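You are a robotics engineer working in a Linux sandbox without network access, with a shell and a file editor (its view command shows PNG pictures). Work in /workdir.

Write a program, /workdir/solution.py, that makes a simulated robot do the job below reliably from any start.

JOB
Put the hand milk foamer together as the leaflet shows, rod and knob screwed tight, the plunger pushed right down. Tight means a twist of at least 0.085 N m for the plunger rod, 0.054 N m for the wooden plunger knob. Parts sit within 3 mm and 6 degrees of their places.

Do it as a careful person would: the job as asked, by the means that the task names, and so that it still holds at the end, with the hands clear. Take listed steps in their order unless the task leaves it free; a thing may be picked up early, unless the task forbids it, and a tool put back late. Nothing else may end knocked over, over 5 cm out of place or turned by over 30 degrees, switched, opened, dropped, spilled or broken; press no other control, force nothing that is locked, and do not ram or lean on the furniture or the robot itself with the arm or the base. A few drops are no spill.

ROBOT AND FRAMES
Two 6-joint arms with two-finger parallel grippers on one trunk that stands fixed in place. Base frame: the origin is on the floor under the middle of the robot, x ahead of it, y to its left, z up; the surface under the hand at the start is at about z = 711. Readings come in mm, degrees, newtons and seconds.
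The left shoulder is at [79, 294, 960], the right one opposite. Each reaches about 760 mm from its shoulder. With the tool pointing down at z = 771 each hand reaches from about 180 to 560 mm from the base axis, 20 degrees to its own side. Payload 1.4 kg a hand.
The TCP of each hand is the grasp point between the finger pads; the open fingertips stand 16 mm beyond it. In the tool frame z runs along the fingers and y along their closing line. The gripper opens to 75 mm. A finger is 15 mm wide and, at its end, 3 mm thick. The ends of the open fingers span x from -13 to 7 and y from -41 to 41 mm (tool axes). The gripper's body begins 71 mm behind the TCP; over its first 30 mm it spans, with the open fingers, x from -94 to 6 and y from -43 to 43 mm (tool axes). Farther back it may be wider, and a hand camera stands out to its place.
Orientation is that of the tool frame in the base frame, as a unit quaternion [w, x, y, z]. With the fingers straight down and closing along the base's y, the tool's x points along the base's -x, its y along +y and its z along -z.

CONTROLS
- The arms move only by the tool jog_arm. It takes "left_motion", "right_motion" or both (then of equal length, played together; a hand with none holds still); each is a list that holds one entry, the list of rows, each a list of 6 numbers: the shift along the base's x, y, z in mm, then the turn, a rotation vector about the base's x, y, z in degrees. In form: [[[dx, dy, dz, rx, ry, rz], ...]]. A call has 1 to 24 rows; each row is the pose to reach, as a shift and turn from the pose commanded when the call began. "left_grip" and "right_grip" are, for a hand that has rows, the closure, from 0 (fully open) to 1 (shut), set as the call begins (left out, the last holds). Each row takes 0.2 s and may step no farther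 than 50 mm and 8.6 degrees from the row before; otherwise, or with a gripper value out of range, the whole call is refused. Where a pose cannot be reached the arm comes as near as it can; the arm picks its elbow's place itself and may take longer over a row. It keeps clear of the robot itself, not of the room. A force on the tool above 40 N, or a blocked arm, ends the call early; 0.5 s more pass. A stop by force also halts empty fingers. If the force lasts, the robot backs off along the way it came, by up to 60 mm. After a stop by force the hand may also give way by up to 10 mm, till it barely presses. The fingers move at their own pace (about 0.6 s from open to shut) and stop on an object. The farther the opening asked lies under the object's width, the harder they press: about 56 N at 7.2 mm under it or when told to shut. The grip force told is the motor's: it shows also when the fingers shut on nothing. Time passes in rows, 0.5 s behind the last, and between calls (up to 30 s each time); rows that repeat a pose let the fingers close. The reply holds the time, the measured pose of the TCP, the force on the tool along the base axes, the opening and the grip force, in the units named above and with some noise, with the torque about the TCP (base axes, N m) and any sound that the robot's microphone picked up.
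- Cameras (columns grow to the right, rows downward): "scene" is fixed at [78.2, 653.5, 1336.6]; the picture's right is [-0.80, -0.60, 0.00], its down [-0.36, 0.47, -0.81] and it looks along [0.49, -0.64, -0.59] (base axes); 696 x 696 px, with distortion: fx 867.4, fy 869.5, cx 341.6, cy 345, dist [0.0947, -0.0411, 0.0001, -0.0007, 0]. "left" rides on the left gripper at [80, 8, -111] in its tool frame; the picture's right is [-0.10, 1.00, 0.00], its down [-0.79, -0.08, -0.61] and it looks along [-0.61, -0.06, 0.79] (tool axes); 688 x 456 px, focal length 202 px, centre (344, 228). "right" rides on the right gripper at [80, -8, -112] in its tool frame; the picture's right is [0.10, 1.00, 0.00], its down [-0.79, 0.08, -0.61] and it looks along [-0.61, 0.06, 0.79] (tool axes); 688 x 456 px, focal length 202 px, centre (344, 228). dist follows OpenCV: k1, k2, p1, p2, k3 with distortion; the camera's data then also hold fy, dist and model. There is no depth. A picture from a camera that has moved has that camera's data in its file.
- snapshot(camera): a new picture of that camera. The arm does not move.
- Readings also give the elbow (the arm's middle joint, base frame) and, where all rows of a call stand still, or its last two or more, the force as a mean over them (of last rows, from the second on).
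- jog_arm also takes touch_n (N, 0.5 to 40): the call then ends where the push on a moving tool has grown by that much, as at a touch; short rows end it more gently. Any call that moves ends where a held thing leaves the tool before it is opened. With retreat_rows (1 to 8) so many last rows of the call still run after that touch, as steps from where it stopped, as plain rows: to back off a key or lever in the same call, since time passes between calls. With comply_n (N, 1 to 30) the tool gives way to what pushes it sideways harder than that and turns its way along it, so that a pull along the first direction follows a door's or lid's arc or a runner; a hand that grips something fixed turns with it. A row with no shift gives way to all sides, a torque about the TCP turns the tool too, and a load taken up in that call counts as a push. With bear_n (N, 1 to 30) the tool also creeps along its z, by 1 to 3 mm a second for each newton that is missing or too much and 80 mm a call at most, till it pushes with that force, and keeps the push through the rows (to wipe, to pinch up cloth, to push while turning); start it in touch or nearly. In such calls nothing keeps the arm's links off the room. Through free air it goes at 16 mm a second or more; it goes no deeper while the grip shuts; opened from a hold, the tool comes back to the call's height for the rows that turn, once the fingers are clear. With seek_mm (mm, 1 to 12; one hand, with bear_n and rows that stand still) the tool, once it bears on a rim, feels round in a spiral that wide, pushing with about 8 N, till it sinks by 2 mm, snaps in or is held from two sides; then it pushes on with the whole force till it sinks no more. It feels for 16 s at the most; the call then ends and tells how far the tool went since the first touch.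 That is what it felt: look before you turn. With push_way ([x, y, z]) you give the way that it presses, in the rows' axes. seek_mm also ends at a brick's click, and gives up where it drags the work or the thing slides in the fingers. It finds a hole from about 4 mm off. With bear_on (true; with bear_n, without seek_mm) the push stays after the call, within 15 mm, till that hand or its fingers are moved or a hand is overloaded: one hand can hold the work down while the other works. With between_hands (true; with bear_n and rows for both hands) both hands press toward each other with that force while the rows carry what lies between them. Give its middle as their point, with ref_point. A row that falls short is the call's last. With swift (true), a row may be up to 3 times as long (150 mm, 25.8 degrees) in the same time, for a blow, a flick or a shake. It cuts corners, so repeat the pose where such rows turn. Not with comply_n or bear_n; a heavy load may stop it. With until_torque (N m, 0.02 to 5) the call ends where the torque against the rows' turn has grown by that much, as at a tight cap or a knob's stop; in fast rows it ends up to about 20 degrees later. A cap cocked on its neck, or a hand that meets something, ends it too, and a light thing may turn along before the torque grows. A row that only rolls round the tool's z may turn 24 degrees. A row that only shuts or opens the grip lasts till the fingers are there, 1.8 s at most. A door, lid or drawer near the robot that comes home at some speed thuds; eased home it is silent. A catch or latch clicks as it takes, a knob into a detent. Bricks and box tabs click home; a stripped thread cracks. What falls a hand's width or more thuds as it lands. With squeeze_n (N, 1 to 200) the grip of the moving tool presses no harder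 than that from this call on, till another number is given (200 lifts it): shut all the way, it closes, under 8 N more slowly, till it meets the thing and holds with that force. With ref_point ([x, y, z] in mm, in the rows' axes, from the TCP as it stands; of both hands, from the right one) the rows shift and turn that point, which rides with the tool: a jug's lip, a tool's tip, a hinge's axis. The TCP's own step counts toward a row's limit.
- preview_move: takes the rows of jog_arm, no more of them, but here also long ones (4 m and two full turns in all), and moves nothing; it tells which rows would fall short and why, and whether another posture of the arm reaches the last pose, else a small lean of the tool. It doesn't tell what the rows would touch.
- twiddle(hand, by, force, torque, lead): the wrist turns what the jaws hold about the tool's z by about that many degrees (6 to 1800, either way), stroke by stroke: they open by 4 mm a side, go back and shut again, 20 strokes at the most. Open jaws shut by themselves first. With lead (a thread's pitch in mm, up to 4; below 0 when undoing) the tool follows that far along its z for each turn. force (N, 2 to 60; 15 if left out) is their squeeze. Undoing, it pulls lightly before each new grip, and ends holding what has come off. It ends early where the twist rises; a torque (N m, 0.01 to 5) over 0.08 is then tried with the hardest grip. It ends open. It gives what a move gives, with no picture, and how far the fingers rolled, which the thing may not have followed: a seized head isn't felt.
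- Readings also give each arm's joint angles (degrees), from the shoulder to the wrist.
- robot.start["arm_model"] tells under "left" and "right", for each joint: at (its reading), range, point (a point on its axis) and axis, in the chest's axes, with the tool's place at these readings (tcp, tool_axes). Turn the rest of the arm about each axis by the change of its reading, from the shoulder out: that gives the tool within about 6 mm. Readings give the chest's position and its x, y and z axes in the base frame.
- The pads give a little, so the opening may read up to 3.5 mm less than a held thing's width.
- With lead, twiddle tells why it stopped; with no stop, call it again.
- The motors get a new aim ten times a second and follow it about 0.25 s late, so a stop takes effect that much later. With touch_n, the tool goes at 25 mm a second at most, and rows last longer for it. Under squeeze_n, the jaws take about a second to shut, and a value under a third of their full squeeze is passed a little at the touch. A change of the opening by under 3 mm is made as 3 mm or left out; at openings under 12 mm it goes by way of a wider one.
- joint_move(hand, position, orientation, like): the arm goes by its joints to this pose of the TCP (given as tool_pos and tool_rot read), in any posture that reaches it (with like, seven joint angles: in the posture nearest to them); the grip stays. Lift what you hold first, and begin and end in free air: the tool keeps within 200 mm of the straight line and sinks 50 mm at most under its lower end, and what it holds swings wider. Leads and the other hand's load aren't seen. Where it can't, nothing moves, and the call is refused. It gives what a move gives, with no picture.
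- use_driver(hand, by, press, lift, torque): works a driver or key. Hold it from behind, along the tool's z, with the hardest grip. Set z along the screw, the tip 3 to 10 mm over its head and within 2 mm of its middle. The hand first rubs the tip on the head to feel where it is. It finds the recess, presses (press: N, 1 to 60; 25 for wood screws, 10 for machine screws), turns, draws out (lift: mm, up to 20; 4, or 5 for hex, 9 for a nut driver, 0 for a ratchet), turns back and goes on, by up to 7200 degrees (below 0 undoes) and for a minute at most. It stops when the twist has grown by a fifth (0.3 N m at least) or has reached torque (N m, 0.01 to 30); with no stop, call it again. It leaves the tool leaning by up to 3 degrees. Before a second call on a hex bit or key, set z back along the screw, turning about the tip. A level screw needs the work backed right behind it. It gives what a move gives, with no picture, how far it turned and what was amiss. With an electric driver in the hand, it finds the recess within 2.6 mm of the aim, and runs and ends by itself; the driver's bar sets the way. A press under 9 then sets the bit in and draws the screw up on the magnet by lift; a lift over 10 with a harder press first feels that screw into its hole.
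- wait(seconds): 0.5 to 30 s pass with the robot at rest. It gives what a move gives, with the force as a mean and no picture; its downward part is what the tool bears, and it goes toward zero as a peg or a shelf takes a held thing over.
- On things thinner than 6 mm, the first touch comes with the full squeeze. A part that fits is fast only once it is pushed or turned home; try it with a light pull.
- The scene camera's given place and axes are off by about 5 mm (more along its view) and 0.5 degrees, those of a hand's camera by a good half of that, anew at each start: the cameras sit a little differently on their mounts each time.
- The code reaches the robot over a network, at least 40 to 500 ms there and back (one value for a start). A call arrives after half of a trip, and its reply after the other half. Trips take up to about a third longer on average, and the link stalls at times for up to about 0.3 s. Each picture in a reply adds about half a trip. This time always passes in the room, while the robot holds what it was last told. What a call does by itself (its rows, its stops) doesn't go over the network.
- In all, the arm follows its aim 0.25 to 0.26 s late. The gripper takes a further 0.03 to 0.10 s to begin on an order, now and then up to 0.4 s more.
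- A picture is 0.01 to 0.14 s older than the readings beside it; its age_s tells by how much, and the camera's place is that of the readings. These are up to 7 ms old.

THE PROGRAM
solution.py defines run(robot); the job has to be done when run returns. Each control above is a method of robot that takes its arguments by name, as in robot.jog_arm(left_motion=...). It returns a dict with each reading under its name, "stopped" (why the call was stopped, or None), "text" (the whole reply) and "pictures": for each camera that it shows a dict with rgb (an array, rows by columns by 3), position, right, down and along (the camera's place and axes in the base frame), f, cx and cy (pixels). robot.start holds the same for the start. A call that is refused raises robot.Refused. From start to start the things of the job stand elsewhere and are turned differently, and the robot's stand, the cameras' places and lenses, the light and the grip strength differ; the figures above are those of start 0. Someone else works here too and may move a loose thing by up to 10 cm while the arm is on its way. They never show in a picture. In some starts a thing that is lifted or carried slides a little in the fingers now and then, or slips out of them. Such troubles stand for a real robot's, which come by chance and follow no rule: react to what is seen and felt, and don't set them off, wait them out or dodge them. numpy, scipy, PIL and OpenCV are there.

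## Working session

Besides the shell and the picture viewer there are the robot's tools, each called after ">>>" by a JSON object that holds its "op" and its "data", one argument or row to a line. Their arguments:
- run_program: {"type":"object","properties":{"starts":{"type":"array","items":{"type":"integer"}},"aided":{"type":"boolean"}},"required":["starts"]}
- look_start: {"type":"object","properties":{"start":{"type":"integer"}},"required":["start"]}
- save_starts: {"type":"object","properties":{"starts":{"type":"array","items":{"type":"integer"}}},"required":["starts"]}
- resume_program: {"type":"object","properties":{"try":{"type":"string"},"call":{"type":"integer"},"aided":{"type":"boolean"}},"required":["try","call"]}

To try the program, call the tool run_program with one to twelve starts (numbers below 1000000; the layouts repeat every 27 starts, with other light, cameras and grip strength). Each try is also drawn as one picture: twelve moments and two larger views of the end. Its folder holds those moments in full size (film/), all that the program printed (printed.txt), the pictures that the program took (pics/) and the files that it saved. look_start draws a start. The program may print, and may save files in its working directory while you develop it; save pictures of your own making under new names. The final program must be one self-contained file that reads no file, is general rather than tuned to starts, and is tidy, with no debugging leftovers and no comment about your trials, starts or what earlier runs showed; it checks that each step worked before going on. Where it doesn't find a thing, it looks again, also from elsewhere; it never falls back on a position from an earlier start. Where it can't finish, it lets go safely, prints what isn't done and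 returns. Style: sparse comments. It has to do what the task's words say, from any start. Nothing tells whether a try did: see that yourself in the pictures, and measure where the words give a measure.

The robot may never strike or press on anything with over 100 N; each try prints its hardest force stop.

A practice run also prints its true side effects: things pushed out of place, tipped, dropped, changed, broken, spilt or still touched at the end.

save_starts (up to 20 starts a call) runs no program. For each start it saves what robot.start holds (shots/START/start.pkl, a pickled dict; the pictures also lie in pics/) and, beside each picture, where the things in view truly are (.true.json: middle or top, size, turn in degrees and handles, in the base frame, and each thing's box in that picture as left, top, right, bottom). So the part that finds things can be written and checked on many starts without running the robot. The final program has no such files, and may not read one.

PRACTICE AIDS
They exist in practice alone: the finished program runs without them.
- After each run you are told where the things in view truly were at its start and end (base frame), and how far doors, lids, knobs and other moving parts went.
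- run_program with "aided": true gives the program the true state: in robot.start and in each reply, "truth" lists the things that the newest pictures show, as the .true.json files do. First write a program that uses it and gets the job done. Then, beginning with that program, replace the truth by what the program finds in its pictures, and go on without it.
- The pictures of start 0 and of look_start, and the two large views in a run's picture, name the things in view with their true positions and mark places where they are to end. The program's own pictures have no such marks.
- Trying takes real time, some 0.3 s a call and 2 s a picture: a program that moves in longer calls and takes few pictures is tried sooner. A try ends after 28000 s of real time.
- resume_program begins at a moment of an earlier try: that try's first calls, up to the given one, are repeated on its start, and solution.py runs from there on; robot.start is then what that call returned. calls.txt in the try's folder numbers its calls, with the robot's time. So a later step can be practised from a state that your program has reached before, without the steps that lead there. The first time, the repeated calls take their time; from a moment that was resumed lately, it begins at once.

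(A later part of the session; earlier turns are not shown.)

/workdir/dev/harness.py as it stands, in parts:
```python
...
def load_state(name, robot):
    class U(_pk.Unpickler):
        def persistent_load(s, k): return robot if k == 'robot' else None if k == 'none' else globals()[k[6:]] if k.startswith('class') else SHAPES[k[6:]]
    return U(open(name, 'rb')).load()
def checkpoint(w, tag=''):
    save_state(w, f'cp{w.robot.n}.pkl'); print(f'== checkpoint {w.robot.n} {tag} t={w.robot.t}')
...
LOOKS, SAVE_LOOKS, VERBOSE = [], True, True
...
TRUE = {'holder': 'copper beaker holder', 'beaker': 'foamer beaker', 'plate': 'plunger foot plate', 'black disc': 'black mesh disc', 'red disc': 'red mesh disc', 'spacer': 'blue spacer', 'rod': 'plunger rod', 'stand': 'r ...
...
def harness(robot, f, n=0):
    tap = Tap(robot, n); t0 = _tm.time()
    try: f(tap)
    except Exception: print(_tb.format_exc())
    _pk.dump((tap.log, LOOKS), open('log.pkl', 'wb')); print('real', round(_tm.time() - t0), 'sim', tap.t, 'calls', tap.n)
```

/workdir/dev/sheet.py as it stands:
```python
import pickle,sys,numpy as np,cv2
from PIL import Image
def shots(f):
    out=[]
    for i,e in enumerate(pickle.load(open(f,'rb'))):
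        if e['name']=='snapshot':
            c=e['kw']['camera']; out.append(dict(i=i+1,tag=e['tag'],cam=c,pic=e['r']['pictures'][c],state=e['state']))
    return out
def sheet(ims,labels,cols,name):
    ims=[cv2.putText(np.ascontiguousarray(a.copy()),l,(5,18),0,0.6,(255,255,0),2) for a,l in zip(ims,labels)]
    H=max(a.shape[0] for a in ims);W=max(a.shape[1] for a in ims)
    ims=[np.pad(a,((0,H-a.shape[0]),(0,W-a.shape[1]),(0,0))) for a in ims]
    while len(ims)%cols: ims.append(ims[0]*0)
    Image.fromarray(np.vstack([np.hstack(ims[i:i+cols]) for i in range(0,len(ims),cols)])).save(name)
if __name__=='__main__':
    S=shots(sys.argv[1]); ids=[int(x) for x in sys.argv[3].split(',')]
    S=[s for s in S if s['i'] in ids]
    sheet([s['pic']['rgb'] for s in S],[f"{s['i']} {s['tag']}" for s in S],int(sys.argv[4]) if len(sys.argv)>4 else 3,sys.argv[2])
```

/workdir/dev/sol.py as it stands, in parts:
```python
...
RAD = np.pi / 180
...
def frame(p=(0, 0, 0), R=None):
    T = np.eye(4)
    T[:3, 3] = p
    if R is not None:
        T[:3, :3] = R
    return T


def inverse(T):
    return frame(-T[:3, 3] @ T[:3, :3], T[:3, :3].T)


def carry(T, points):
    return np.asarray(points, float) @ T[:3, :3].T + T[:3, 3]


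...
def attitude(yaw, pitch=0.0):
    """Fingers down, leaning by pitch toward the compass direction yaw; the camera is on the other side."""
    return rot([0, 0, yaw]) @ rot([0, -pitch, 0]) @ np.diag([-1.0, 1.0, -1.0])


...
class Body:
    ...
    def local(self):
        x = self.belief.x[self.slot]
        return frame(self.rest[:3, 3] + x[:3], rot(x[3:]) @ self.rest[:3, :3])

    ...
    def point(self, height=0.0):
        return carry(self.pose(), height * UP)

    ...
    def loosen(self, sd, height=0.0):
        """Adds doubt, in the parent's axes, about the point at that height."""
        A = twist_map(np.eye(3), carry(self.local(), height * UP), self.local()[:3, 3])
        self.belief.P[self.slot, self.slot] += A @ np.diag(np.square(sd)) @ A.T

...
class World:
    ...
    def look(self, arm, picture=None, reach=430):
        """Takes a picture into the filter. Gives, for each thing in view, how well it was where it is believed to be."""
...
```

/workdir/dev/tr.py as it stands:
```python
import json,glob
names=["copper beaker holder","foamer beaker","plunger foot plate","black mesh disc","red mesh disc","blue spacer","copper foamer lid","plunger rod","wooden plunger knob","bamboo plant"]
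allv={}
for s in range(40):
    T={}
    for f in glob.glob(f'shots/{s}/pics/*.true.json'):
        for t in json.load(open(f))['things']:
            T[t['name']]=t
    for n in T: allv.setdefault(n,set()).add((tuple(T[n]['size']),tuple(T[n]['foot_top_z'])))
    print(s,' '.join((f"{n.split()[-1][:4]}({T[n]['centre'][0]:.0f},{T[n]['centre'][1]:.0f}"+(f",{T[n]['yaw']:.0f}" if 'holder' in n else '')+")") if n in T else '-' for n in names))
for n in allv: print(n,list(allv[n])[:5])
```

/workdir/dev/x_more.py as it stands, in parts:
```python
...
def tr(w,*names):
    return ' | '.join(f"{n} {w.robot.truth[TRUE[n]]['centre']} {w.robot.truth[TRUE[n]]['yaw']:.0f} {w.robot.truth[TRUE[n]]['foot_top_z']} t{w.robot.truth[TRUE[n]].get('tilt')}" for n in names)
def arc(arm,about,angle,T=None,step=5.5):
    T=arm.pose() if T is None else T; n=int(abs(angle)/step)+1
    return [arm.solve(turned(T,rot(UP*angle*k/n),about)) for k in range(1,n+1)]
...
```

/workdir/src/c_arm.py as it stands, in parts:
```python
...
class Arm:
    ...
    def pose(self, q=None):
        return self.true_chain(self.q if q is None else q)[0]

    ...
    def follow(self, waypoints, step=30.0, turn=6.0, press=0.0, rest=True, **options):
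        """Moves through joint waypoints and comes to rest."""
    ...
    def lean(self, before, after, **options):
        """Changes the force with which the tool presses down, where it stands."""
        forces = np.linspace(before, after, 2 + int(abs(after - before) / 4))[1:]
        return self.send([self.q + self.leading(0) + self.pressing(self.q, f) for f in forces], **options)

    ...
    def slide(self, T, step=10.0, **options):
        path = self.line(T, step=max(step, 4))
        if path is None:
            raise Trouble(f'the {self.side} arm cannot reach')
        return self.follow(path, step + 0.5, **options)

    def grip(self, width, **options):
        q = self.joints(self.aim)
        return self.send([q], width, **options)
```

```bash
cd /workdir; cat src/d_world.py; cat dev/harness.py; cat dev/build.py
```

```text
# ---------------------------------------------------------------- the table and what is on it

def box_points(xs, ys, zs):
    return np.array(list(itertools.product(xs, ys, zs)), float)


FINGER_SKIN = np.array([[5 + a * (back - 5), b * thick * (1 - 0.4 * a), z]
                        for z, back, thick in ((16, -7, 3), (6, -16, 4.5), (-6, -25, 7), (-18, -32, 10), (-30, -40, 15),
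                                               (-42, -48, 20), (-54, -75, 25), (-64, -94, 25))
                        for a in (0, 0.33, 0.67, 1) for b in (0, 1)])
PALM_SKIN = np.vstack([box_points(np.linspace(-94, 6, 8), np.linspace(-46, 46, 7), (-62, -96)),
                       box_points((-74, -44, -14), (-30, 0, 30), (-125, -160, -200)),
                       box_points((10, 30, 50), (-10, 10), (-114,)),
                       box_points((68, 96), (-20, 0, 20), (-104, -130))])


class World:
    def __init__(self, robot):
        self.robot, self.belief = robot, Belief()
        self.arms = [Arm(robot, self.belief, side) for side in ('left', 'right')]
        self.left, self.right = self.arms
        self.things = {name: Body(self.belief, name, shape) for name, shape in SHAPES.items()}
        self.fixtures = {}

    def __getitem__(self, name):
        return self.things[name]

    def present(self):
        return [b for b in self.things.values() if b.known]

    def calibrate(self, arm, pictures):
        """Finds how the camera truly sits on the hand, from the fingers in several pictures laid over each other."""
        blend = Picture({'rgb': np.mean([p.rgb for p in pictures], 0), 'f': pictures[0].f,
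                         'cx': pictures[0].centre[0] + 0.5, 'cy': pictures[0].centre[1] + 0.5})
        view = inverse(arm.told_mount)
        rows = finger_outline(arm.width)
        rows = np.c_[carry(view, rows[:, :3]), rows[:, 3:6] @ view[:3, :3].T, rows[:, 6]]
        e, _, _, share = blend.match(rows, np.zeros(3), np.diag(np.square([3, 3, 3, 0.25, 0.25, 0.25])))
        arm.mount = arm.told_mount @ inverse(frame(e[:3], rot(e[3:])))
        return share

    def take_room(self, arm, picture):
        def doubt():
            J = arm.jacobian(np.zeros(3))[3:]
            return J, J @ self.belief.P @ J.T

        J, S = doubt()
        R = arm.camera()[:3, :3]
        turn, noise = picture.room_turn(R, S)
        if turn @ np.linalg.solve(S + noise, turn) > 20:
            return
        H, R = np.linalg.inv(noise), rot(turn) @ R
        if norm(turn) > 1:
            self.belief.update(J, H, H @ turn, narrow=False)
        self.belief.update(doubt()[0], H, H @ rotvec(R @ arm.camera()[:3, :3].T))

    def edges_of(self, body, T, camera, picture, others):
        """The edges of a thing at the pose T that the picture should show, in the camera's frame."""
        eye, view = carry(inverse(T), camera[:3, 3]), inverse(camera) @ T
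        rows = body.shape.outline(eye, max(0.8, 2 * norm(eye - body.shape.height / 2 * UP) / picture.f))
        whole = len(rows)
        rows = rows[picture.shows(carry(view, rows[:, :3]))]
        for other, pose in others:
            if other is not body and not other.shape.clear and len(rows):
                into = inverse(pose)
                X, spot = carry(into @ T, rows[:, :3]), carry(into, camera[:3, 3])
                ray, middle = unit(X - spot), other.shape.height / 2 * UP - spot
                near = norm(np.cross(ray, middle), axis=1) < np.hypot(other.shape.radius, other.shape.height / 2)
                if near.any():
                    near[near] = other.shape.hides(X[near], spot)
                    rows = rows[~near]
        return np.c_[carry(view, rows[:, :3]), rows[:, 3:6] @ view[:3, :3].T, rows[:, 6]], len(rows) / max(whole, 1)

    def measure(self, arm, picture, body, others):
        """Fits one thing in a picture. Gives the share of its edges that were found, or None if it is out of view."""
        camera, middle = arm.camera(), body.point(body.shape.height / 2)
        rows, visible = self.edges_of(body, body.pose(), camera, picture, others)
        if len(rows) < 14 or visible < 0.2:
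            return None
        J = np.kron(np.eye(2), camera[:3, :3].T) @ (body.jacobian(middle) - arm.jacobian(middle))
        S = J @ self.belief.P @ J.T
        e, H, g, share = picture.match(rows, carry(inverse(camera), middle), S, body.shape.clear)
        if e @ (g - H @ e) > 30:
            share = min(share, 0.3)
        if share > 0.42:
            self.belief.update(J, H, g)
        return share

    def look(self, arm, picture=None, reach=430):
        """Takes a picture into the filter. Gives, for each thing in view, how well it was where it is believed to be."""
        picture = picture or arm.picture()
        self.take_room(arm, picture)
        eye, seen = arm.camera()[:3, 3], {}
        others = [(b, b.pose()) for b in self.present()]
        near = [b for b, T in others if norm(T[:3, 3] - eye) < reach]
        near.sort(key=lambda b: (b.shape.clear, np.trace(b.doubt(arm)[:3, :3]) / b.shape.radius))
        for body in near:
            share = self.measure(arm, picture, body, others)
            if share is not None:
                seen[body.name] = body.match = share
        self.last = picture
        return seen

    def clearance(self, arm, poses, width=None, ignore=(), between=()):
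        """The least gap for each tool pose between the hand, with what it holds, and everything else."""
        poses = np.array(poses).reshape(-1, 4, 4)
        fingers = np.vstack(both_fingers(FINGER_SKIN, arm.width if width is None else width))
        tool = inverse(arm.pose())
        held = [carry(tool @ b.pose(), b.shape.skin()) for b in self.present() if b.rides_on(arm)]
        skin = np.vstack([PALM_SKIN, fingers] + held)
        X = np.einsum('nij,kj->nki', poses[:, :3, :3], skin) + poses[:, None, :3, 3]
        gap = X[:, :len(PALM_SKIN), 2].min(1) - TABLE
        solids = [(b.shape, b.pose(), b in between) for b in self.present() if not b.rides_on(arm) and b not in ignore]
        for shape, T, gripped in solids + [(shape, T, False) for shape, T in self.fixtures.values()]:
            Y = X[:, :len(PALM_SKIN)] if gripped else X
            gap = np.minimum(gap, shape.distance(carry(inverse(T), Y.reshape(-1, 3))).reshape(len(Y), -1).min(1))
        return gap

    def raised(self, arm, T, z):
        """The pose T lifted to the height z, and drawn in toward the shoulder as far as the reach demands."""
        inward = unit((arm.shoulder - T[:3, 3]) * [1, 1, 0])
        for pull in range(0, 160, 15):
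            via = shifted(T, max(z - T[2, 3], 0) * UP + pull * inward)
            if arm.solve(via, 1) is not None:
                return via
        return None

    def travel(self, arm, T, margin=18.0, **options):
        """Goes to the true pose T by the lowest way that is clear."""
        start, best = arm.pose(), (-np.inf, None)
        ends = np.minimum(self.clearance(arm, [start, T]) - 3, margin)
        for lift in (0, 20, 40, 65, 90, 120, 150, 190, 230):
            z = max(start[2, 3], T[2, 3]) + lift
            a, b = self.raised(arm, start, z), self.raised(arm, T, z)
            if a is None or b is None:
                continue
            up, down, over = arm.line(a, start, 20), arm.line(T, b, 20), arm.solve(b)
            if up is None or down is None or over is None:
                continue
            count = int(max(norm(b[:3, 3] - a[:3, 3]) / 12, np.abs(over - up[-1]).max() / 5)) + 2
            across = list(np.linspace(up[-1], over, count))
            gap = self.clearance(arm, [arm.pose(q) for q in up + across + down])
            along = np.linspace(0, 1, count) * norm(b[:3, 3] - a[:3, 3]) + np.linspace(0, 20, count)
            need = np.minimum(margin, np.minimum(ends[0] + along / 3, ends[1] + along[::-1] / 3))
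            spare = np.min(gap - np.r_[[ends[0]] * len(up), need, [ends[1]] * len(down)])
            if spare > best[0]:
                best = spare, up + [over] + down
            if spare >= 0:
                break
        if best[0] < -0.6 * margin:
            raise Trouble(f'there is no clear way for the {arm.side} hand')
        return arm.follow(best[1], **options)

    def stances(self, arm, point, grip, rises, **how):
        """The pose grip (relative to an upright frame at point) turned to each way that is in reach and clear over
        the range of rises, as (merit, pose), best first."""
        ahead = np.arctan2(*(point - arm.shoulder)[1::-1]) / RAD + np.arctan2(*grip[:2, 1]) / RAD
        found = []
        for yaw in range(-120, 121, 10):
            T = frame(point, rot([0, 0, ahead + yaw])) @ grip
            joints = [arm.solve(shifted(T, rise * UP), 1) for rise in rises]
            if all(q is not None for q in joints):
                room = min(np.min(np.minimum(q - LOWEST, HIGHEST - q)) for q in joints)
                found.append((min(room, 25) / 3 - abs(yaw) / 40, T))
        if not found:
            return []
        heights = np.linspace(rises[0], rises[-1], 2 + int((rises[-1] - rises[0]) / 20))
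        gaps = self.clearance(arm, [shifted(T, h * UP) for _, T in found for h in heights], **how)
        found = [(merit + min(gap, 20) / 2 - 2 * max(10 - gap, 0), T)
                 for (merit, T), gap in zip(found, gaps.reshape(len(found), -1).min(1)) if gap > 3]
        return sorted(found, key=lambda s: -s[0])



# ================= dev harness
import pickle as _pk, time as _tm, sys as _sys, os as _os, json as _js, traceback as _tb
np.set_printoptions(precision=2, suppress=True, linewidth=200)
class Tap:
    def __init__(s, robot, n=0):
        s._r = robot; s.start = robot.start; s.Refused = robot.Refused; s.n = n; s.log = []; s.truth = {}; s.note(robot.start); s.t = 0
    def note(s, r):
        t = r.get('truth') or []
        if isinstance(t, dict): t = t.get('things') or [x for v in t.values() for x in (v['things'] if isinstance(v, dict) else v)]
        for x in t: s.truth[x['name']] = x
    def __getattr__(s, name):
        f = getattr(s._r, name)
        def call(**kw):
            s.n += 1
            r = f(**kw); s.note(r); s.t = r.get('time', s.t)
            s.log.append((s.n, name, kw, {k: v for k, v in r.items() if k != 'pictures'}))
            if r.get('stopped'): print(f'  [{s.n}] STOP', r['stopped'])
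            extra = [l for l in r.get('text', '').split('\n') if not l.startswith(('left_', 'right_', 'time', 'chest', 'left joints', 'right joints'))]
            if name != 'snapshot' and extra: print(f'  [{s.n}]', ' | '.join(extra)[:400])
            return r
        return call
class _Pk(_pk.Pickler):
    def persistent_id(s, o):
        if isinstance(o, Tap): return 'robot'
        if isinstance(o, Picture): return 'none'
        if isinstance(o, type) and o.__module__ == World.__module__: return 'class ' + o.__name__
        for k, v in SHAPES.items():
            if o is v: return 'shape ' + k
def save_state(o, name):
    with open(name, 'wb') as f: _Pk(f).dump(o)
def load_state(name, robot):
    class U(_pk.Unpickler):
        def persistent_load(s, k): return robot if k == 'robot' else None if k == 'none' else globals()[k[6:]] if k.startswith('class') else SHAPES[k[6:]]
    return U(open(name, 'rb')).load()
def checkpoint(w, tag=''):
    save_state(w, f'cp{w.robot.n}.pkl'); print(f'== checkpoint {w.robot.n} {tag} t={w.robot.t}')
_look, _pic = World.look, Arm.picture
def _picture(s, shot=None):
    p = _pic(s, shot); p.n = s.robot.n if shot is None else 0; p.q = s.q.copy(); return p
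def _logged_look(s, arm, picture=None, **kw):
    picture = picture or arm.picture()
    if SAVE_LOOKS: save_state((s, arm.side, picture.n), f'look{picture.n}_{arm.side}.pkl')
    seen = _look(s, arm, picture, **kw)
    LOOKS.append(dict(n=picture.n, side=arm.side, q=arm.q.copy(), lag=arm.lag, cam=arm.camera(), mount=arm.mount, width=arm.width, seen=seen, poses={b.name: b.pose() for b in s.present()}, held=[b.name for b in s.present() if b.rides_on(arm)]))
    if VERBOSE: print(f'  look[{picture.n}]', arm.side[0], ' '.join(f'{k[:5]}:{v:.2f}' for k, v in seen.items()))
    return seen
LOOKS, SAVE_LOOKS, VERBOSE = [], True, True
World.look, Arm.picture = _logged_look, _picture
TRUE = {'holder': 'copper beaker holder', 'beaker': 'foamer beaker', 'plate': 'plunger foot plate', 'black disc': 'black mesh disc', 'red disc': 'red mesh disc', 'spacer': 'blue spacer', 'rod': 'plunger rod', 'stand': 'rod stand', 'lid': 'copper foamer lid', 'knob': 'wooden plunger knob'}
def true_pose(truth, name):
    t = truth.get(TRUE['holder' if name == 'handle' else name])
    if t is None: return None
    R = rot([0, 0, t['yaw']]); p = np.array([*t['centre'][:2], t['foot_top_z'][0]], float)
    if name in ('holder', 'handle'): p += R[:, 0] * (-17.5 + (HANDLE_OUT if name == 'handle' else 0))
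    return frame(p, R)
def init_from_truth(w, truth):
    for name in TRUE:
        T = true_pose(truth, name)
        if T is not None: w[name].put(None, T, [.6, .6, .1 if T[2, 3] < 712 else .5, .1, .1, 2])
    w['handle'].put(w['holder'], frame([HANDLE_OUT, 0, 0]), [1, .1, 1, 0, 0, 0])
    t = truth.get('disc rest') or dict(centre=(np.array(truth['black mesh disc']['centre']) + truth['red mesh disc']['centre']) / 2, yaw=truth['red mesh disc']['yaw']); w.fixtures['rest'] = Block([-75, -25, 0], [75, 25, 17]), frame([*t['centre'][:2], TABLE], rot([0, 0, t['yaw']]))
    if 'bamboo plant' in truth:
        t = truth['bamboo plant']; w.fixtures['plant'] = Lathe((0, 0), (56, 0), (56, 90), (30, 90), (30, 280), (100, 280), (100, 620), (0, 620)), frame([*t['centre'][:2], TABLE])
        x, y = t['centre'][:2]; w.fixtures['leaflet'] = Block([0, -210, 0], [30, 210, 300]), frame([x + 28, y + 275, TABLE], rot([0, 20, 0]))
def harness(robot, f, n=0):
    tap = Tap(robot, n); t0 = _tm.time()
    try: f(tap)
    except Exception: print(_tb.format_exc())
    _pk.dump((tap.log, LOOKS), open('log.pkl', 'wb')); print('real', round(_tm.time() - t0), 'sim', tap.t, 'calls', tap.n)
"""build.py [exp file]: solution.py = src/*.py (+ dev harness + experiment)"""
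import glob,sys
src=''.join(open(f).read() for f in sorted(glob.glob('/workdir/src/*.py')))
open('/workdir/dev/sol.py','w').write(src)
if len(sys.argv)>1 and sys.argv[1]=='final': open('/workdir/solution.py','w').write(src.rstrip()+'\n')
elif len(sys.argv)>1:
    open('/workdir/solution.py','w').write(src+open('/workdir/dev/harness.py').read()+open(sys.argv[1]).read())
```

```bash
cd /workdir; cat dev/x_common.py dev/x_more.py dev/x11.py
```

```text
HOLD={'black disc':(2.5,(-2,0,10),52),'red disc':(2.5,(-2,0,10),52),'spacer':(6,(-2,0,11),18),'rod':(112,(0,0,2),6),'lid':(20,(-2,0,10),22),'knob':(13.5,(0,0,6),27),'beaker':(98,(-2,0,2),60),'plate':(6,(-2,0,12),52),'holder':(24,(-2,0,4),67.5)}
def survey(w):
    for arm in w.arms:
        pics=[arm.picture(w.robot.start['pictures'][arm.side])]; s=arm.sign
        for p,yaw,pit in (([400,230*s,960],-15*s,25),([380,170*s,960],-45*s,10),([380,300*s,960],20*s,30)):
            arm.follow([arm.joints(frame(p,attitude(yaw,pit)))]); pics.append(arm.picture())
        print('calib',w.calibrate(arm,pics),arm.mount[:3,3]-arm.told_mount[:3,3])
        if s>0: init_from_truth(w,w.robot.truth)
        for p in pics[1:]: arm.moved_to(p.q); w.look(arm,p)
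        arm.follow([arm.joints(frame([300,330*s,960],attitude(0,10)))])
def refind(w,arm,b):
    for k in range(3):
        if w.look(arm).get(b.name,0)>.45: return k>0
        T=true_pose(w.robot.truth,b.name); print('refind',b.name,T[:3,3]); b.put(None,T,[2,2,.1,.1,.1,2])
    raise Trouble('lost')
def goto(arm,T,tol=1.,tries=3,step=6):
    for k in range(tries):
        e=T[:3,3]-arm.pose()[:3,3]
        if norm(e)<tol: break
        arm.slide(T,step); print('   goto',e,'->',T[:3,3]-arm.pose()[:3,3])
def take(w,arm,name,pitches=(0,),squeeze=25,hold=None):
    b=w[name]; h,pad,d=hold or HOLD[name]; width=min(75,d+22)
    for k in range(3):
        m,pitch,T=max([(m-p/8,p,T) for p in pitches for m,T in w.stances(arm,b.point(),frame(h*UP,attitude(0,p))@inverse(frame(pad)),(0,45),width=width,between=[b])],key=lambda s:s[0]); rel=T[:3,3]-b.point()
        print('take',name,'merit',round(m,1),'pitch',pitch,'q',arm.solve(T))
        w.travel(arm,shifted(T,45*UP),width=width)
        if not refind(w,arm,b): break
    T[:3,3]=b.point()+rel; arm.slide(shifted(T,14*UP)); w.look(arm); T[:3,3]=b.point()+rel; goto(arm,T,1.5); w.look(arm)
    arm.grip(0,squeeze_n=squeeze); print('   width',arm.width,arm.force)
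    b.hand_to(arm); b.loosen([1.5,1.5,1.5,1.5,2,1],h); print('   in hand',b.local()[:3,3],b.local()[:3,2])
    arm.slide(shifted(arm.pose(),22*UP),6); w.look(arm); print('   in hand',b.local()[:3,3],b.local()[:3,2],np.sqrt(np.diag(b.doubt(arm))),arm.width)
    return pitch
def over(w,b,target,h,gap,arm):
    """tool pose that stands b upright, its base gap above the target's height h"""
    T=turned(arm.pose(),swing(b.pose()[:3,2],target.pose()[:3,2]),b.point())
    return shifted(T,target.point(h+gap)-b.point())
def upright(arm,b):
    return shifted(turned(arm.pose(),swing(b.pose()[:3,2],UP),b.point()),-b.point())
def bring(w,arm,b,target,h,gap,low):
    st=w.stances(arm,target.point(h+gap),upright(arm,b),(low-h-gap,0),ignore=[x for x in w.present() if x.rides_on(target)],width=min(75,arm.width+16)); print('bring',st[0][0],arm.solve(st[0][1])); w.travel(arm,st[0][1])
def rel(b,t,h): return carry(inverse(t.pose()),b.point())-h*UP
def hover(w,arm,b,t,h,gap,off=np.zeros(3),tol=.45):
    for it in range(9):
        e=t.point(h+gap)+off-b.point(); lean=rotvec(swing(b.pose()[:3,2],t.pose()[:3,2]))
        if norm(e[:2])<tol and abs(e[2])<1 and norm(lean)<1.5: break
        if norm(e)>5 or norm(lean)>2: arm.slide(shifted(over(w,b,t,h,gap+1,arm),off),4); w.look(arm)
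        else: arm.inch(b.point(),e,lean)
        print('      hover',e,lean,'->',t.point(h+gap)+off-b.point())
def insert(w,arm,b,t,h):
    for k in range(12):
        off=np.r_[np.cos(k*2.4),np.sin(k*2.4),0]*.55*np.sqrt(k)
        hover(w,arm,b,t,h,2,off); w.look(arm); hover(w,arm,b,t,h,2,off)
        hit=b.point()-t.point(h); arm.inch(b.point(),-UP*(hit[2]+4),learn=False); f=arm.force; t.loosen([1,1,0,0,0,0]); w.look(arm); e=b.point()-t.point(h)
        print('   peck',k,'hit',hit,'after',e,'F',f)
        if -1.8<e[2]<-.3: arm.inch(b.point(),-UP*4,learn=False); t.loosen([1,1,0,0,0,0]); w.look(arm); e=b.point()-t.point(h); print('    again',e,arm.force)
        if e[2]<-1.8: return
        arm.inch(b.point(),UP*3,learn=False); t.loosen([.5,.5,0,0,0,0]); w.look(arm)
    raise Trouble('no hole')
def stack(w,arm,name,seat,first=False):
    P=w['plate']; D=w[name]
    if not first:
        pit=take(w,arm,name,(0,15,30)); bring(w,arm,D,P,37,15,seat+4); refind(w,arm,P)
    insert(w,arm,D,P,37)
    arm.slide(shifted(arm.pose(),UP*(P.point(seat+4)-D.point())[2]),3); P.loosen([2,2,0,0,0,0]); w.look(arm); print('   low',D.point()-P.point(seat),arm.force)
    arm.grip(min(75,HOLD[name][2]+16)); D.put(P,frame(seat*UP),[.4,.4,.6,.1,.1,1]); P.loosen([1,1,0,0,0,0])
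    arm.slide(shifted(arm.pose(),45*UP)); w.look(arm); checkpoint(w,name)
def tr(w,*names):
    return ' | '.join(f"{n} {w.robot.truth[TRUE[n]]['centre']} {w.robot.truth[TRUE[n]]['yaw']:.0f} {w.robot.truth[TRUE[n]]['foot_top_z']} t{w.robot.truth[TRUE[n]].get('tilt')}" for n in names)
def arc(arm,about,angle,T=None,step=5.5):
    T=arm.pose() if T is None else T; n=int(abs(angle)/step)+1
    return [arm.solve(turned(T,rot(UP*angle*k/n),about)) for k in range(1,n+1)]
def atyaw(arm,p,yaw,pad=(-3,0,0)):
    return frame(p,attitude(np.arctan2(*(p-arm.shoulder)[1::-1])/RAD+yaw))@inverse(frame(pad))
def exp(robot):
    global VERBOSE; VERBOSE=False
    w=load_state('/workdir/runs/021_start8/cp242.pkl',robot); L=w.left; P=w['plate']; D=w['rod']; H=100; yaw=-90
    for k,F in enumerate((8,8,8,12,12,12,20)):
        L.follow(arc(L,D.point(),90-yaw,atyaw(L,D.point(H),yaw),14),turn=16,swift=True); w.look(L); T=atyaw(L,D.point(H),90); L.slide(T); e=carry(inverse(L.pose()),D.point(H))
        L.grip(0,squeeze_n=45); c=L.pose(); c=carry(c,carry(inverse(c),D.point(H))*[1,0,1]); L.lean(0,F); f0=L.force; t0=L.torque; p0=carry(L.pose(),[-3,0,0])
        if k>=3: checkpoint(w,'pressed')
        path=arc(L,c,-180,step=5.5 if k>2 else 11); out=[]; n=4 if k>2 else 24
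        for i in range(0,len(path),n):
            part=path[i:i+n]
            L.follow(part,turn=8 if k>2 else 13,press=F,rest=False,swift=k<=2); out.append(np.r_[L.force,L.torque[2],(L.q-part[-1])[5],carry(L.pose(),[-3,0,0])-p0])
        L.lean(F,0); L.grip(26); P.loosen([3,3,0,0,0,0]); D.loosen([0,0,1,0,0,0]); w.look(L)
        print(k,F,'t',robot.t,'e',e,'f0',f0,t0[2],'%.2f'%D.local()[2,3],tr(w,'rod','plate')); print(np.array(out)); checkpoint(w)
def run(robot): harness(robot,exp,242)
```

View /workdir/start0/pics/000_scene.png

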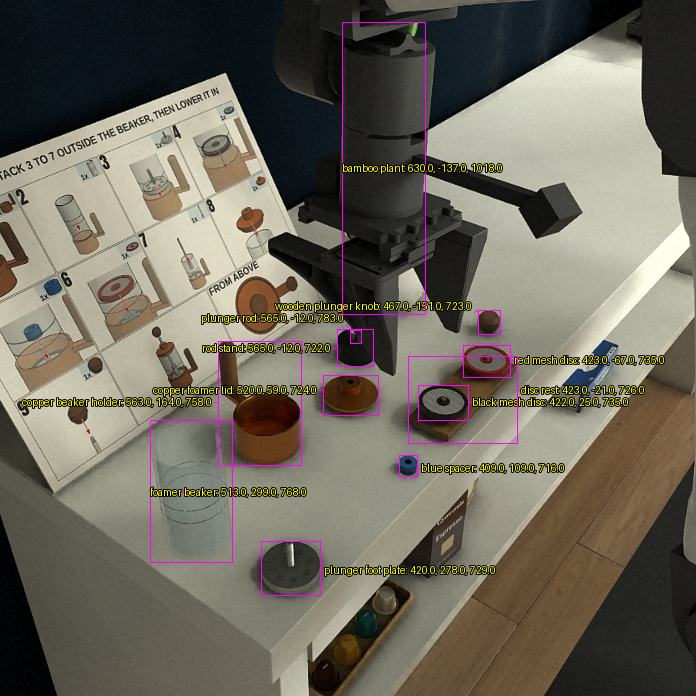

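```bash
cd /workdir; python3 dev/tr.py; ls runs/022_start8 | head -40; ls runs/022_start8/film
```

```text
0 hold(563,164,-8) beak(513,299) plat(420,278) disc(422,25) disc(423,-67) spac(409,109) lid(520,59) rod(565,-12) knob(467,-151) plan(630,-137)
1 hold(614,17,145) beak(614,177) plat(496,32) disc(504,-105) disc(495,-197) spac(483,118) lid(510,221) rod(618,-87) knob(512,-292) -
2 hold(538,85,172) beak(560,194) plat(433,84) disc(475,-85) disc(473,-177) spac(409,-133) lid(443,183) rod(600,-99) knob(491,-269) plan(630,-237)
3 hold(519,171,2) beak(549,261) plat(416,205) disc(430,84) disc(429,-8) spac(518,339) lid(453,300) rod(553,60) knob(440,-135) -
4 hold(610,-7,123) beak(651,181) plat(492,17) disc(479,-94) disc(499,-184) spac(570,171) lid(465,144) rod(610,-111) knob(509,-274) -
5 hold(556,39,90) beak(601,218) plat(447,138) disc(445,26) disc(457,-65) spac(534,124) lid(477,236) rod(581,-60) knob(422,-247) plan(630,-187)
6 hold(602,150,-3) beak(617,248) plat(493,240) disc(494,83) disc(492,-9) spac(507,176) lid(479,364) rod(604,65) knob(497,-192) -
7 hold(617,137,-4) beak(582,250) plat(481,191) disc(479,84) disc(484,-8) spac(559,64) lid(478,325) rod(661,56) knob(509,-135) plan(680,-87)
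8 hold(520,152,-153) beak(501,298) plat(407,156) disc(383,54) disc(400,-37) spac(469,58) lid(391,293) rod(475,-7) knob(386,-133) plan(580,-137)
9 hold(560,89,-57) beak(597,217) plat(450,76) disc(456,-78) disc(456,-170) spac(397,166) lid(474,223) rod(585,-61) knob(450,-349) plan(630,-187)
10 hold(533,55,88) beak(539,181) plat(405,88) disc(410,15) disc(401,-77) spac(385,143) lid(430,219) rod(531,-51) knob(421,-179) plan(580,-187)
11 hold(542,257,-151) beak(654,352) plat(605,144) disc(484,62) disc(483,-30) spac(486,161) lid(534,366) rod(584,41) knob(497,-169) -
12 hold(548,99,92) beak(518,278) plat(431,136) disc(421,38) disc(419,-54) spac(371,118) lid(420,254) rod(497,1) knob(411,-119) plan(580,-137)
13 hold(564,43,128) beak(597,165) plat(453,99) disc(446,-127) disc(444,-219) spac(389,-37) lid(451,193) rod(523,-64) knob(514,-379) plan(630,-237)
14 hold(563,-23,-176) beak(445,202) plat(441,41) disc(426,-94) disc(423,-186) spac(558,200) lid(558,101) rod(561,-109) knob(478,-310) plan(630,-237)
15 hold(540,30,81) beak(569,203) plat(434,83) disc(459,-95) disc(464,-187) spac(509,185) lid(424,256) rod(565,-62) knob(436,-291) plan(630,-187)
16 hold(531,51,-125) beak(536,228) plat(416,111) disc(399,-74) disc(408,-166) spac(454,164) lid(409,242) rod(516,-57) knob(377,-270) plan(580,-187)
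17 hold(574,-12,-41) beak(591,104) plat(421,-24) disc(451,-105) disc(447,-197) spac(480,47) lid(425,143) rod(565,-112) knob(454,-349) plan(630,-237)
18 hold(505,-57,-79) beak(448,57) plat(383,-73) disc(409,-171) disc(404,-263) spac(551,-144) lid(422,164) rod(494,-155) knob(431,-363) plan(580,-287)
19 hold(576,56,-16) beak(572,219) plat(441,99) disc(456,-52) disc(462,-143) spac(384,-168) lid(471,196) rod(549,-36) knob(395,-219) plan(630,-187)
20 hold(584,96,-70) beak(561,216) plat(422,58) disc(450,-40) disc(464,-131) spac(486,40) lid(448,192) rod(558,-31) knob(469,-204) -
21 hold(501,-67,-31) beak(507,131) plat(389,17) disc(398,-131) disc(398,-223) spac(347,-65) lid(405,157) rod(515,-162) knob(368,-331) plan(580,-287)
22 hold(526,43,107) beak(537,159) plat(358,58) disc(410,-82) disc(390,-172) spac(501,-75) lid(423,152) rod(560,-69) knob(411,-333) plan(580,-237)
23 hold(555,93,-8) beak(567,197) plat(460,180) disc(445,55) disc(451,-36) spac(570,283) lid(464,284) rod(532,-9) knob(462,-194) plan(630,-137)
24 hold(553,66,18) beak(539,216) plat(431,27) disc(482,-89) disc(476,-181) spac(610,-35) lid(435,206) rod(556,-101) knob(470,-287) plan(630,-237)
25 hold(614,87,176) beak(644,207) plat(493,164) disc(510,20) disc(499,-71) spac(523,96) lid(511,276) rod(618,-4) knob(495,-149) -
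26 hold(633,48,-65) beak(576,207) plat(488,117) disc(486,-31) disc(486,-123) spac(537,35) lid(486,251) rod(613,-61) knob(496,-188) -
27 hold(563,164,-8) beak(513,299) plat(420,278) disc(422,25) disc(423,-67) spac(409,109) lid(520,59) rod(565,-12) knob(467,-151) plan(630,-137)
28 hold(614,17,145) beak(614,177) plat(496,32) disc(504,-105) disc(495,-197) spac(483,118) lid(510,221) rod(618,-87) knob(512,-292) plan(680,-237)
29 hold(538,85,172) beak(560,194) plat(433,84) disc(475,-85) disc(473,-177) spac(409,-133) lid(443,183) rod(600,-99) knob(491,-269) plan(630,-237)
30 hold(519,170,2) beak(549,261) plat(416,205) disc(430,84) disc(429,-8) spac(518,339) lid(453,300) rod(553,60) knob(440,-135) plan(630,-87)
31 hold(610,-7,123) beak(651,181) plat(492,17) disc(479,-94) disc(499,-184) spac(570,171) lid(465,144) rod(610,-111) knob(509,-274) plan(680,-237)
32 hold(556,39,90) beak(601,218) plat(447,138) disc(445,26) disc(457,-65) spac(534,124) lid(477,236) rod(581,-60) knob(422,-247) plan(630,-187)
33 hold(602,150,-3) beak(617,248) plat(493,241) disc(494,84) disc(492,-8) spac(507,176) lid(479,364) rod(604,65) knob(497,-192) plan(680,-87)
34 hold(617,137,-4) beak(582,250) plat(481,191) disc(479,84) disc(484,-8) spac(559,64) lid(478,325) rod(661,56) knob(509,-135) plan(680,-87)
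35 hold(520,152,-153) beak(501,298) plat(407,156) disc(383,54) disc(400,-37) spac(469,58) lid(391,293) rod(475,-7) knob(386,-133) plan(580,-137)
36 hold(560,89,-57) beak(597,217) plat(450,76) disc(456,-78) disc(456,-170) spac(397,166) lid(474,223) rod(585,-61) knob(450,-349) -
37 hold(533,55,88) beak(539,181) plat(405,88) disc(410,15) disc(401,-77) spac(385,143) lid(430,219) rod(531,-51) knob(421,-179) plan(580,-187)
38 hold(542,257,-151) beak(654,352) plat(605,144) disc(484,62) disc(483,-30) spac(486,161) lid(534,366) rod(584,41) knob(497,-169) plan(680,-87)
39 hold(548,99,92) beak(518,278) plat(431,136) disc(421,38) disc(419,-54) spac(371,118) lid(420,254) rod(497,1) knob(411,-119) plan(580,-137)
copper beaker holder [((103.0, 68.0, 95.0), (711.0, 806.0))]
foamer beaker [((60.0, 60.0, 115.0), (711.0, 826.0))]
plunger foot plate [((52.0, 52.0, 37.0), (711.0, 748.0))]
black mesh disc [((52.0, 52.0, 5.0), (733.0, 738.0))]
blue spacer [((18.0, 18.0, 10.0), (711.0, 721.0))]
red mesh disc [((52.0, 52.0, 5.0), (733.0, 738.0))]
copper foamer lid [((61.0, 61.0, 26.0), (711.0, 737.0))]
plunger rod [((14.0, 14.0, 133.0), (717.0, 850.0))]
wooden plunger knob [((27.0, 27.0, 25.0), (711.0, 736.0))]
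disc rest [((150.0, 50.0, 30.0), (711.0, 741.0))]
pebble [((17.0, 15.0, 10.0), (793.0, 803.0)), ((17.0, 15.0, 9.0), (793.0, 802.0)), ((17.0, 15.0, 11.0), (793.0, 804.0))]
rod stand [((46.0, 46.0, 22.0), (711.0, 733.0))]
bamboo plant [((201.0, 178.0, 614.0), (711.0, 1324.0))]
leaflet [((420.0, 193.0, 265.0), (711.0, 976.0))]
calls.txt
cp253.pkl
cp264.pkl
cp275.pkl
cp281.pkl
cp293.pkl
cp299.pkl
cp311.pkl
cp317.pkl
cp329.pkl
cp335.pkl
cp347.pkl
film
film.png
log.pkl
look245_left.pkl
look253_left.pkl
look256_left.pkl
look264_left.pkl
look267_left.pkl
look275_left.pkl
look278_left.pkl
look293_left.pkl
look296_left.pkl
look311_left.pkl
look314_left.pkl
look329_left.pkl
look332_left.pkl
look347_left.pkl
pics
printed.txt
solution.py
00_240s.png
01_272s.png
02_287s.png
03_324s.png
04_342s.png
05_383s.png
06_404s.png
07_454s.png
08_481s.png
09_534s.png
10_564s.png
11_606s.png
```

```bash
cd /workdir; cat > dev/x12.py <<'EOF'
def atyaw(arm,p,yaw,pad=(-3,0,0),pitch=0):
    return frame(p,attitude(np.arctan2(*(p-arm.shoulder)[1::-1])/RAD+yaw,pitch))@inverse(frame(pad))
def exp(robot):
    global VERBOSE; VERBOSE=False
    w=load_state('/workdir/runs/022_start8/cp347.pkl',robot); L=w.left; P=w['plate']; D=w['rod']; H=100; yaw=-90
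    print([ (k,v) for k,v in robot.truth[TRUE['rod']].items()] if TRUE['rod'] in robot.truth else '')
    for k,(F,sq) in enumerate(((5,200),(15,200),(20,200),(26,200))):
        L.follow(arc(L,D.point(),45-yaw,atyaw(L,D.point(H),yaw),14),turn=16,swift=True); w.look(L); T=atyaw(L,D.point(H),45); L.slide(T); e=carry(inverse(L.pose()),D.point(H)); yaw=-45
        print('before',tr(w,'rod','plate'))
        r=L.grip(0,squeeze_n=sq); print('grip',r['left_grip_force'],L.width); c=L.pose(); c=carry(c,carry(inverse(c),D.point(H))*[1,0,1]); L.lean(0,F); f0=L.force; t0=L.torque; p0=carry(L.pose(),[-3,0,0])
        path=arc(L,c,-90,step=5.5); out=[]; n=6
        for i in range(0,len(path),n):
            part=path[i:i+n]
            L.follow(part,turn=8,press=F,rest=False); out.append(np.r_[L.force,L.torque[2],(L.q-part[-1])[5],carry(L.pose(),[-3,0,0])-p0])
        L.lean(F,0); L.grip(26); P.loosen([3,3,0,0,0,0]); D.loosen([0,0,1,0,0,0]); w.look(L)
        print(k,F,'t',robot.t,'e',e,'f0',f0,t0[2],'%.2f'%D.local()[2,3],tr(w,'rod','plate')); print(np.array(out)); checkpoint(w)
def run(robot): harness(robot,exp,347)
EOF
cat dev/x_common.py dev/x_more.py dev/x12.py > dev/e12.py; python3 dev/build.py dev/e12.py
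```

```text
(no output)
```

>>> {"op": "resume_program", "data": {
  "try": "022_start8",
  "call": 347,
  "aided": true
}}

```text
start 8: the program ran to its end; ended at 672 s after 44 calls; force stops 0; side effects: none; picture: runs/023_start8/film.png
truly, at the start (base frame, mm): copper beaker holder middle [520.0, 152.0, 758.0], turned -153.0 degrees; foamer beaker middle [501.0, 298.0, 768.0], turned -171.0 degrees; plunger foot plate middle [407.0, 156.0, 729.0], turned -41.0 degrees; black mesh disc middle [383.0, 54.0, 735.0], turned -80.0 degrees; blue spacer middle [469.0, 58.0, 716.0], turned 48.0 degrees; red mesh disc middle [400.0, -37.0, 735.0], turned -80.0 degrees; copper foamer lid middle [391.0, 293.0, 724.0], turned 114.0 degrees; plunger rod middle [475.0, -7.0, 783.0], turned -82.0 degrees; wooden plunger knob middle [386.0, -133.0, 723.0], turned 153.0 degrees; disc rest middle [391.0, 9.0, 726.0], turned -80.0 degrees; pebble middle [524.0, -142.0, 798.0], turned 42.0 degrees; pebble middle [538.0, -100.0, 797.0], turned -4.0 degrees; bamboo plant middle [580.0, -137.0, 1018.0], turned -80.0 degrees; rod stand middle [475.0, -7.0, 722.0], turned -82.0 degrees; pebble middle [538.0, -160.0, 797.0], turned -70.0 degrees; pebble middle [560.0, -93.0, 798.0], turned -12.0 degrees
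truly, at the end (base frame, mm): copper beaker holder middle [520.0, 152.0, 758.0], turned -153.0 degrees; foamer beaker middle [501.0, 298.0, 768.0], turned -171.0 degrees; plunger foot plate middle [413.0, 151.0, 729.0], turned -50.0 degrees; black mesh disc middle [413.0, 152.0, 722.0], turned 56.0 degrees; blue spacer middle [413.0, 151.0, 730.0], turned 9.0 degrees; red mesh disc middle [413.0, 152.0, 737.0], turned -36.0 degrees; copper foamer lid middle [391.0, 293.0, 724.0], turned 114.0 degrees; plunger rod middle [413.0, 151.0, 806.0], turned -76.0 degrees; wooden plunger knob middle [386.0, -133.0, 723.0], turned 153.0 degrees; disc rest middle [391.0, 9.0, 726.0], turned -80.0 degrees; rod stand middle [471.0, -5.0, 722.0], turned -83.0 degrees; pebble middle [538.0, -100.0, 797.0], turned -4.0 degrees; leaflet middle [704.0, 138.0, 844.0], turned -90.0 degrees; pebble middle [560.0, -93.0, 798.0], turned -12.0 degrees; pebble middle [582.0, -100.0, 798.0], turned -73.0 degrees; bamboo plant middle [580.0, -137.0, 1018.0], turned -80.0 degrees
[('name', 'plunger rod'), ('centre', [409.0, 158.0, 806.0]), ('size', [14.0, 14.0, 133.0]), ('yaw', 55.0), ('tilt', 0), ('foot_top_z', [740.0, 873.0])]
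before rod [409.0, 158.0, 806.0] 55 [740.0, 873.0] t0 | plate [409.0, 158.0, 729.0] 78 [711.0, 748.0] t0
grip 57.7 4.8
0 5 t 621.8 e [-2.89  1.05 -0.32] f0 [-0.7  0.8  4.8] 0.03 29.66 rod [409.0, 157.0, 806.0] -33 [740.0, 873.0] t0 | plate [409.0, 157.0, 729.0] -10 [711.0, 748.0] t0
[[-2.2   0.2   4.8   0.01  0.53  0.67  0.99  0.15]
 [-1.3   0.7   3.    0.05  0.28 -0.52  0.33 -0.19]
 [ 0.4  -0.4   4.3   0.04  0.71 -0.7  -0.46 -0.05]]
== checkpoint 358  t=621.8
before rod [409.0, 157.0, 806.0] -33 [740.0, 873.0] t0 | plate [409.0, 157.0, 729.0] -10 [711.0, 748.0] t0
grip 58.5 4.8
1 15 t 637.7 e [-3.32  0.87 -0.55] f0 [ 0.7  0.2 15.2] 0.0 29.82 rod [412.0, 153.0, 806.0] -70 [740.0, 873.0] t0 | plate [412.0, 153.0, 729.0] -46 [711.0, 748.0] t0
[[-2.3   1.5  15.    0.05  0.45  0.04 -0.31 -0.84]
 [-0.2   0.5  15.    0.06  0.95  0.91 -1.89 -1.09]
 [ 0.8  -0.4  12.9   0.13  0.99  1.23 -3.79 -1.1 ]]
== checkpoint 369  t=637.7
before rod [412.0, 153.0, 806.0] -70 [740.0, 873.0] t0 | plate [412.0, 153.0, 729.0] -46 [711.0, 748.0] t0
grip 58.3 4.8
2 20 t 654.7 e [-4.22  0.95 -0.42] f0 [ 0.2  0.2 19.2] 0.01 29.88 rod [412.0, 152.0, 806.0] -73 [740.0, 873.0] t0 | plate [412.0, 152.0, 729.0] -48 [711.0, 748.0] t0
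[[-1.2   0.8  19.6   0.09  1.08 -0.03 -0.31 -0.76]
 [ 0.   -1.6  18.    0.09  1.09  0.12 -0.87 -1.72]
 [ 0.4  -0.7  17.1   0.12  1.17 -0.16 -1.02 -2.44]]
== checkpoint 380  t=654.7
before rod [412.0, 152.0, 806.0] -73 [740.0, 873.0] t0 | plate [412.0, 152.0, 729.0] -48 [711.0, 748.0] t0
grip 57.8 4.8
3 26 t 672.0 e [-3.47  0.12  0.23] f0 [ 0.3  0.1 24.5] 0.04 29.97 rod [413.0, 151.0, 806.0] -76 [740.0, 873.0] t0 | plate [413.0, 151.0, 729.0] -50 [711.0, 748.0] t0
[[-1.   -0.4  25.8   0.1   1.07  0.1  -0.68 -1.4 ]
 [-1.4   0.5  23.9   0.09  0.97 -0.25 -1.68 -2.63]
 [ 0.    0.7  22.3   0.11  0.83 -0.39 -1.51 -3.58]]
== checkpoint 391  t=672.0
real 160 sim 672.0 calls 391
```

```bash
cd /workdir; grep -h -E "peck|again|low |checkpoint|in hand|width" runs/018_start8/printed.txt | cut -c1-170 | tail -32; head -c 1500 runs/019_start8/printed.txt; cat dev/x8.py | head -30
```

```text
   width 51.2 [ 0.2  -0.17 -0.19]
   in hand [-2.98  0.23 11.05] [ 0. -0. -1.]
   in hand [-3.24  0.01 11.39] [ 0.  0. -1.] [0.11 0.36 0.51 0.36 0.33 2.24] 51.2
   peck 0 hit [-0.21 -0.1   2.2 ] after [-0.97 -0.03 -6.26] F [ 0.1  0.9 -0.3]
   low [-1.59 -2.99  6.71] [-0.9  0.   3.2]
== checkpoint 44 black disc t=77.4
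   width 17.0 [-1.37  1.11  1.1 ]
   in hand [ 3.28  0.63 18.48] [-0.5   0.   -0.86]
   in hand [ 3.29  0.04 18.62] [-0.51  0.   -0.86] [1.25 0.36 0.64 1.23 1.29 2.3 ] 17.0
   peck 0 hit [0.05 0.36 1.65] after [-0.18  0.37 -4.57] F [0.7 0.5 0.2]
   low [-1.34  0.63  2.65] [-0.9  0.1  0. ]
== checkpoint 75 spacer t=129.9
   width 51.0 [ 0.15 -0.01 -0.4 ]
   in hand [-1.91  0.49 11.43] [-0.26  0.   -0.97]
   in hand [-1.89 -0.07 11.2 ] [-0.26  0.   -0.96] [0.14 0.49 0.42 0.28 0.23 2.24] 51.0
   peck 0 hit [0.05 0.19 1.92] after [ 0.07 -0.09 -2.25] F [ 0.5 -0.5 -0.3]
   low [-1.19  0.5   2.96] [-0.4  1.2 -0.1]
== checkpoint 99 red disc t=167.7
   width 4.8 [ 0.31 -0.06  0.07]
   in hand [54.79  1.32 98.74] [-0.5  -0.01 -0.87]
   in hand [54.69 -0.01 98.12] [-0.5   0.   -0.87] [0.5  0.6  0.94 0.52 0.44 2.27] 5.0
== checkpoint 108 rod held t=182.2
== checkpoint 118 rod over t=200.1
      hover [-0.17  0.15 -1.53] [ 0.   -0.21 -0.  ] -> [-1.08  0.01 -0.62]
      hover [-1.08  0.01 -0.62] [-0.07 -0.06 -0.  ] -> [ 1.83 -0.97  2.19]
      hover [ 1.83 -0.97  2.19] [-0.29 -0.71 -0.  ] -> [ 1.45 -0.04  1.46]
      hover [ 1.45 -0.04  1.46] [-0.11 -0.58 -0.  ] -> [ 0.29 -0.74  0.22]
      hover [ 0.29 -0.74  0.22] [-0.29 -0.29 -0.  ] -> [ 0.27 -0.62  0.12]
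      hover [ 0.27 -0.62  0.12] [-0.28 -0.28 -0.  ] -> [0.71 0.55 0.14]
      hover [0.71 0.55 0.14] [-0.03 -0.38 -0.  ] -> [ 0.34 -0.24  0.12]
[-1.03  0.07 -1.21] [-1.6  0.5  0.9] rod [404.0, 157.0, 813.0] -62 [746.0, 880.0] | plate [402.0, 159.0, 730.0] -43 [711.0, 749.0]
[-1.52  0.22 -1.14] [-0.2  1.2  1.6] rod [404.0, 157.0, 813.0] -62 [746.0, 880.0] | plate [402.0, 158.0, 730.0] -43 [711.0, 749.0]
[-1.64  0.22 -1.05] [-1.3 -0.4  2.7] rod [404.0, 157.0, 813.0] -62 [746.0, 880.0] | plate [402.0, 158.0, 730.0] -43 [711.0, 749.0]
[-1.78  0.39 -0.99] [-1.5  1.3  1.9] rod [404.0, 157.0, 813.0] -62 [746.0, 880.0] | plate [403.0, 158.0, 730.0] -43 [711.0, 749.0]
== checkpoint 134 rod on t=225.0
rod [402.0, 158.0, 812.0] -62 [746.0, 879.0] | plate [402.0, 158.0, 729.0] -43 [711.0, 748.0]
[-1.04  0.3  -3.01] [ 0.05 -0.02  1.  ] rod [402.0, 158.0, 812.0] -62 [746.0, 879.0] | plate [402.0, 158.0, 729.0] -43 [711.0, 748.0]
[-0.72  0.07 -3.24] [ 0.05 -0.02  1.  ] rod [402.0, 158.0, 812.0] -62 [746.0, 879.0] | plate [402.0, 158.0, 729.0] -43 [711.0, 748.0]
== checkpoint 140 rod free t=231.2
{'name': 'plunger rod', 'ceexec(open('/workdir/dev/x6.py').read().split('def exp')[0])
def tr(w,*names):
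    return ' | '.join(f"{n} {w.robot.truth[TRUE[n]]['centre']} {w.robot.truth[TRUE[n]]['yaw']:.0f} {w.robot.truth[TRUE[n]]['foot_top_z']}" for n in names)
def exp(robot):
    global VERBOSE; VERBOSE=False
    w=load_state('/workdir/runs/018_start8/cp118.pkl',robot); L=w.left; P=w['plate']; D=w['rod']; w['stand'].loosen([4,4,0,0,0,0])
    hover(w,L,D,P,37,2); w.look(L)
    for k in range(4):
        L.inch(D.point(),-UP*4,learn=False); P.loosen([1,1,0,0,0,0]); D.loosen([.2,.2,.2,.5,.5,0],112); w.look(L); print(D.point()-P.point(37),L.force,tr(w,'rod','plate'))
    checkpoint(w,'rod on')
    L.grip(9); w.look(L); print(tr(w,'rod','plate')); L.grip(30); D.hand_to(None); D.loosen([1,1,1,3,3,0]); w.look(L); print(D.point()-P.point(37),D.pose()[:3,2],tr(w,'rod','plate'))
    L.slide(shifted(L.pose(),40*UP)); w.look(L);  print(D.point()-P.point(37),D.pose()[:3,2],tr(w,'rod','plate')); checkpoint(w,'rod free')
    print(robot.truth['plunger rod'])
def run(robot): harness(robot,exp,118)
```

```bash
cd /workdir; cat dev/crop.py | head -20; ls runs/018_start8/pics | head -30; sed -n 1,12p runs/018_start8/calls.txt | cut -c1-120
```

```text
import sys; sys.path.insert(0,'dev')
from sheet import *
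def crops(f,spec,name,cols=3,size=560,flip=True):
    S={s['i']:s for s in shots(f)}
    ims=[];L=[]
    for i,x,y,w in spec:
        im=S[i]['pic']['rgb']; k=size/w
        M=np.array([[k,0,size/2-k*x],[0,k,size/2-k*y]])
        c=cv2.warpAffine(im,M,(size,size),flags=cv2.INTER_CUBIC)
        c=(255*(c/255.)**0.7).astype(np.uint8)
        ims.append(c[::-1,::-1] if flip and S[i]['cam']!='scene' else c);L.append(f"{i} {S[i]['tag']}")
    sheet(ims,L,cols,name)
if __name__=='__main__':
    crops(sys.argv[1],eval(sys.argv[3]),sys.argv[2],int(sys.argv[4]) if len(sys.argv)>4 else 3)
000_left.json
000_left.png
000_right.json
000_right.png
000_scene.json
000_scene.png
002_left.json
002_left.png
005_left.json
005_left.png
007_left.json
007_left.png
012_right.json
012_right.png
014_right.json
014_right.png
017_right.json
017_right.png
021_left.json
021_left.png
022_left.json
022_left.png
023_left.json
023_left.png
026_left.json
026_left.png
028_left.json
028_left.png
033_left.json
033_left.png
1 2.5 s jog_arm
2 2.6 s snapshot
3 5.8 s jog_arm
4 6.0 s snapshot
5 10.7 s jog_arm
6 10.9 s snapshot
7 13.9 s jog_arm
8 17.0 s jog_arm
9 17.1 s snapshot
10 20.3 s jog_arm
11 20.5 s snapshot
12 24.8 s jog_arm
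```

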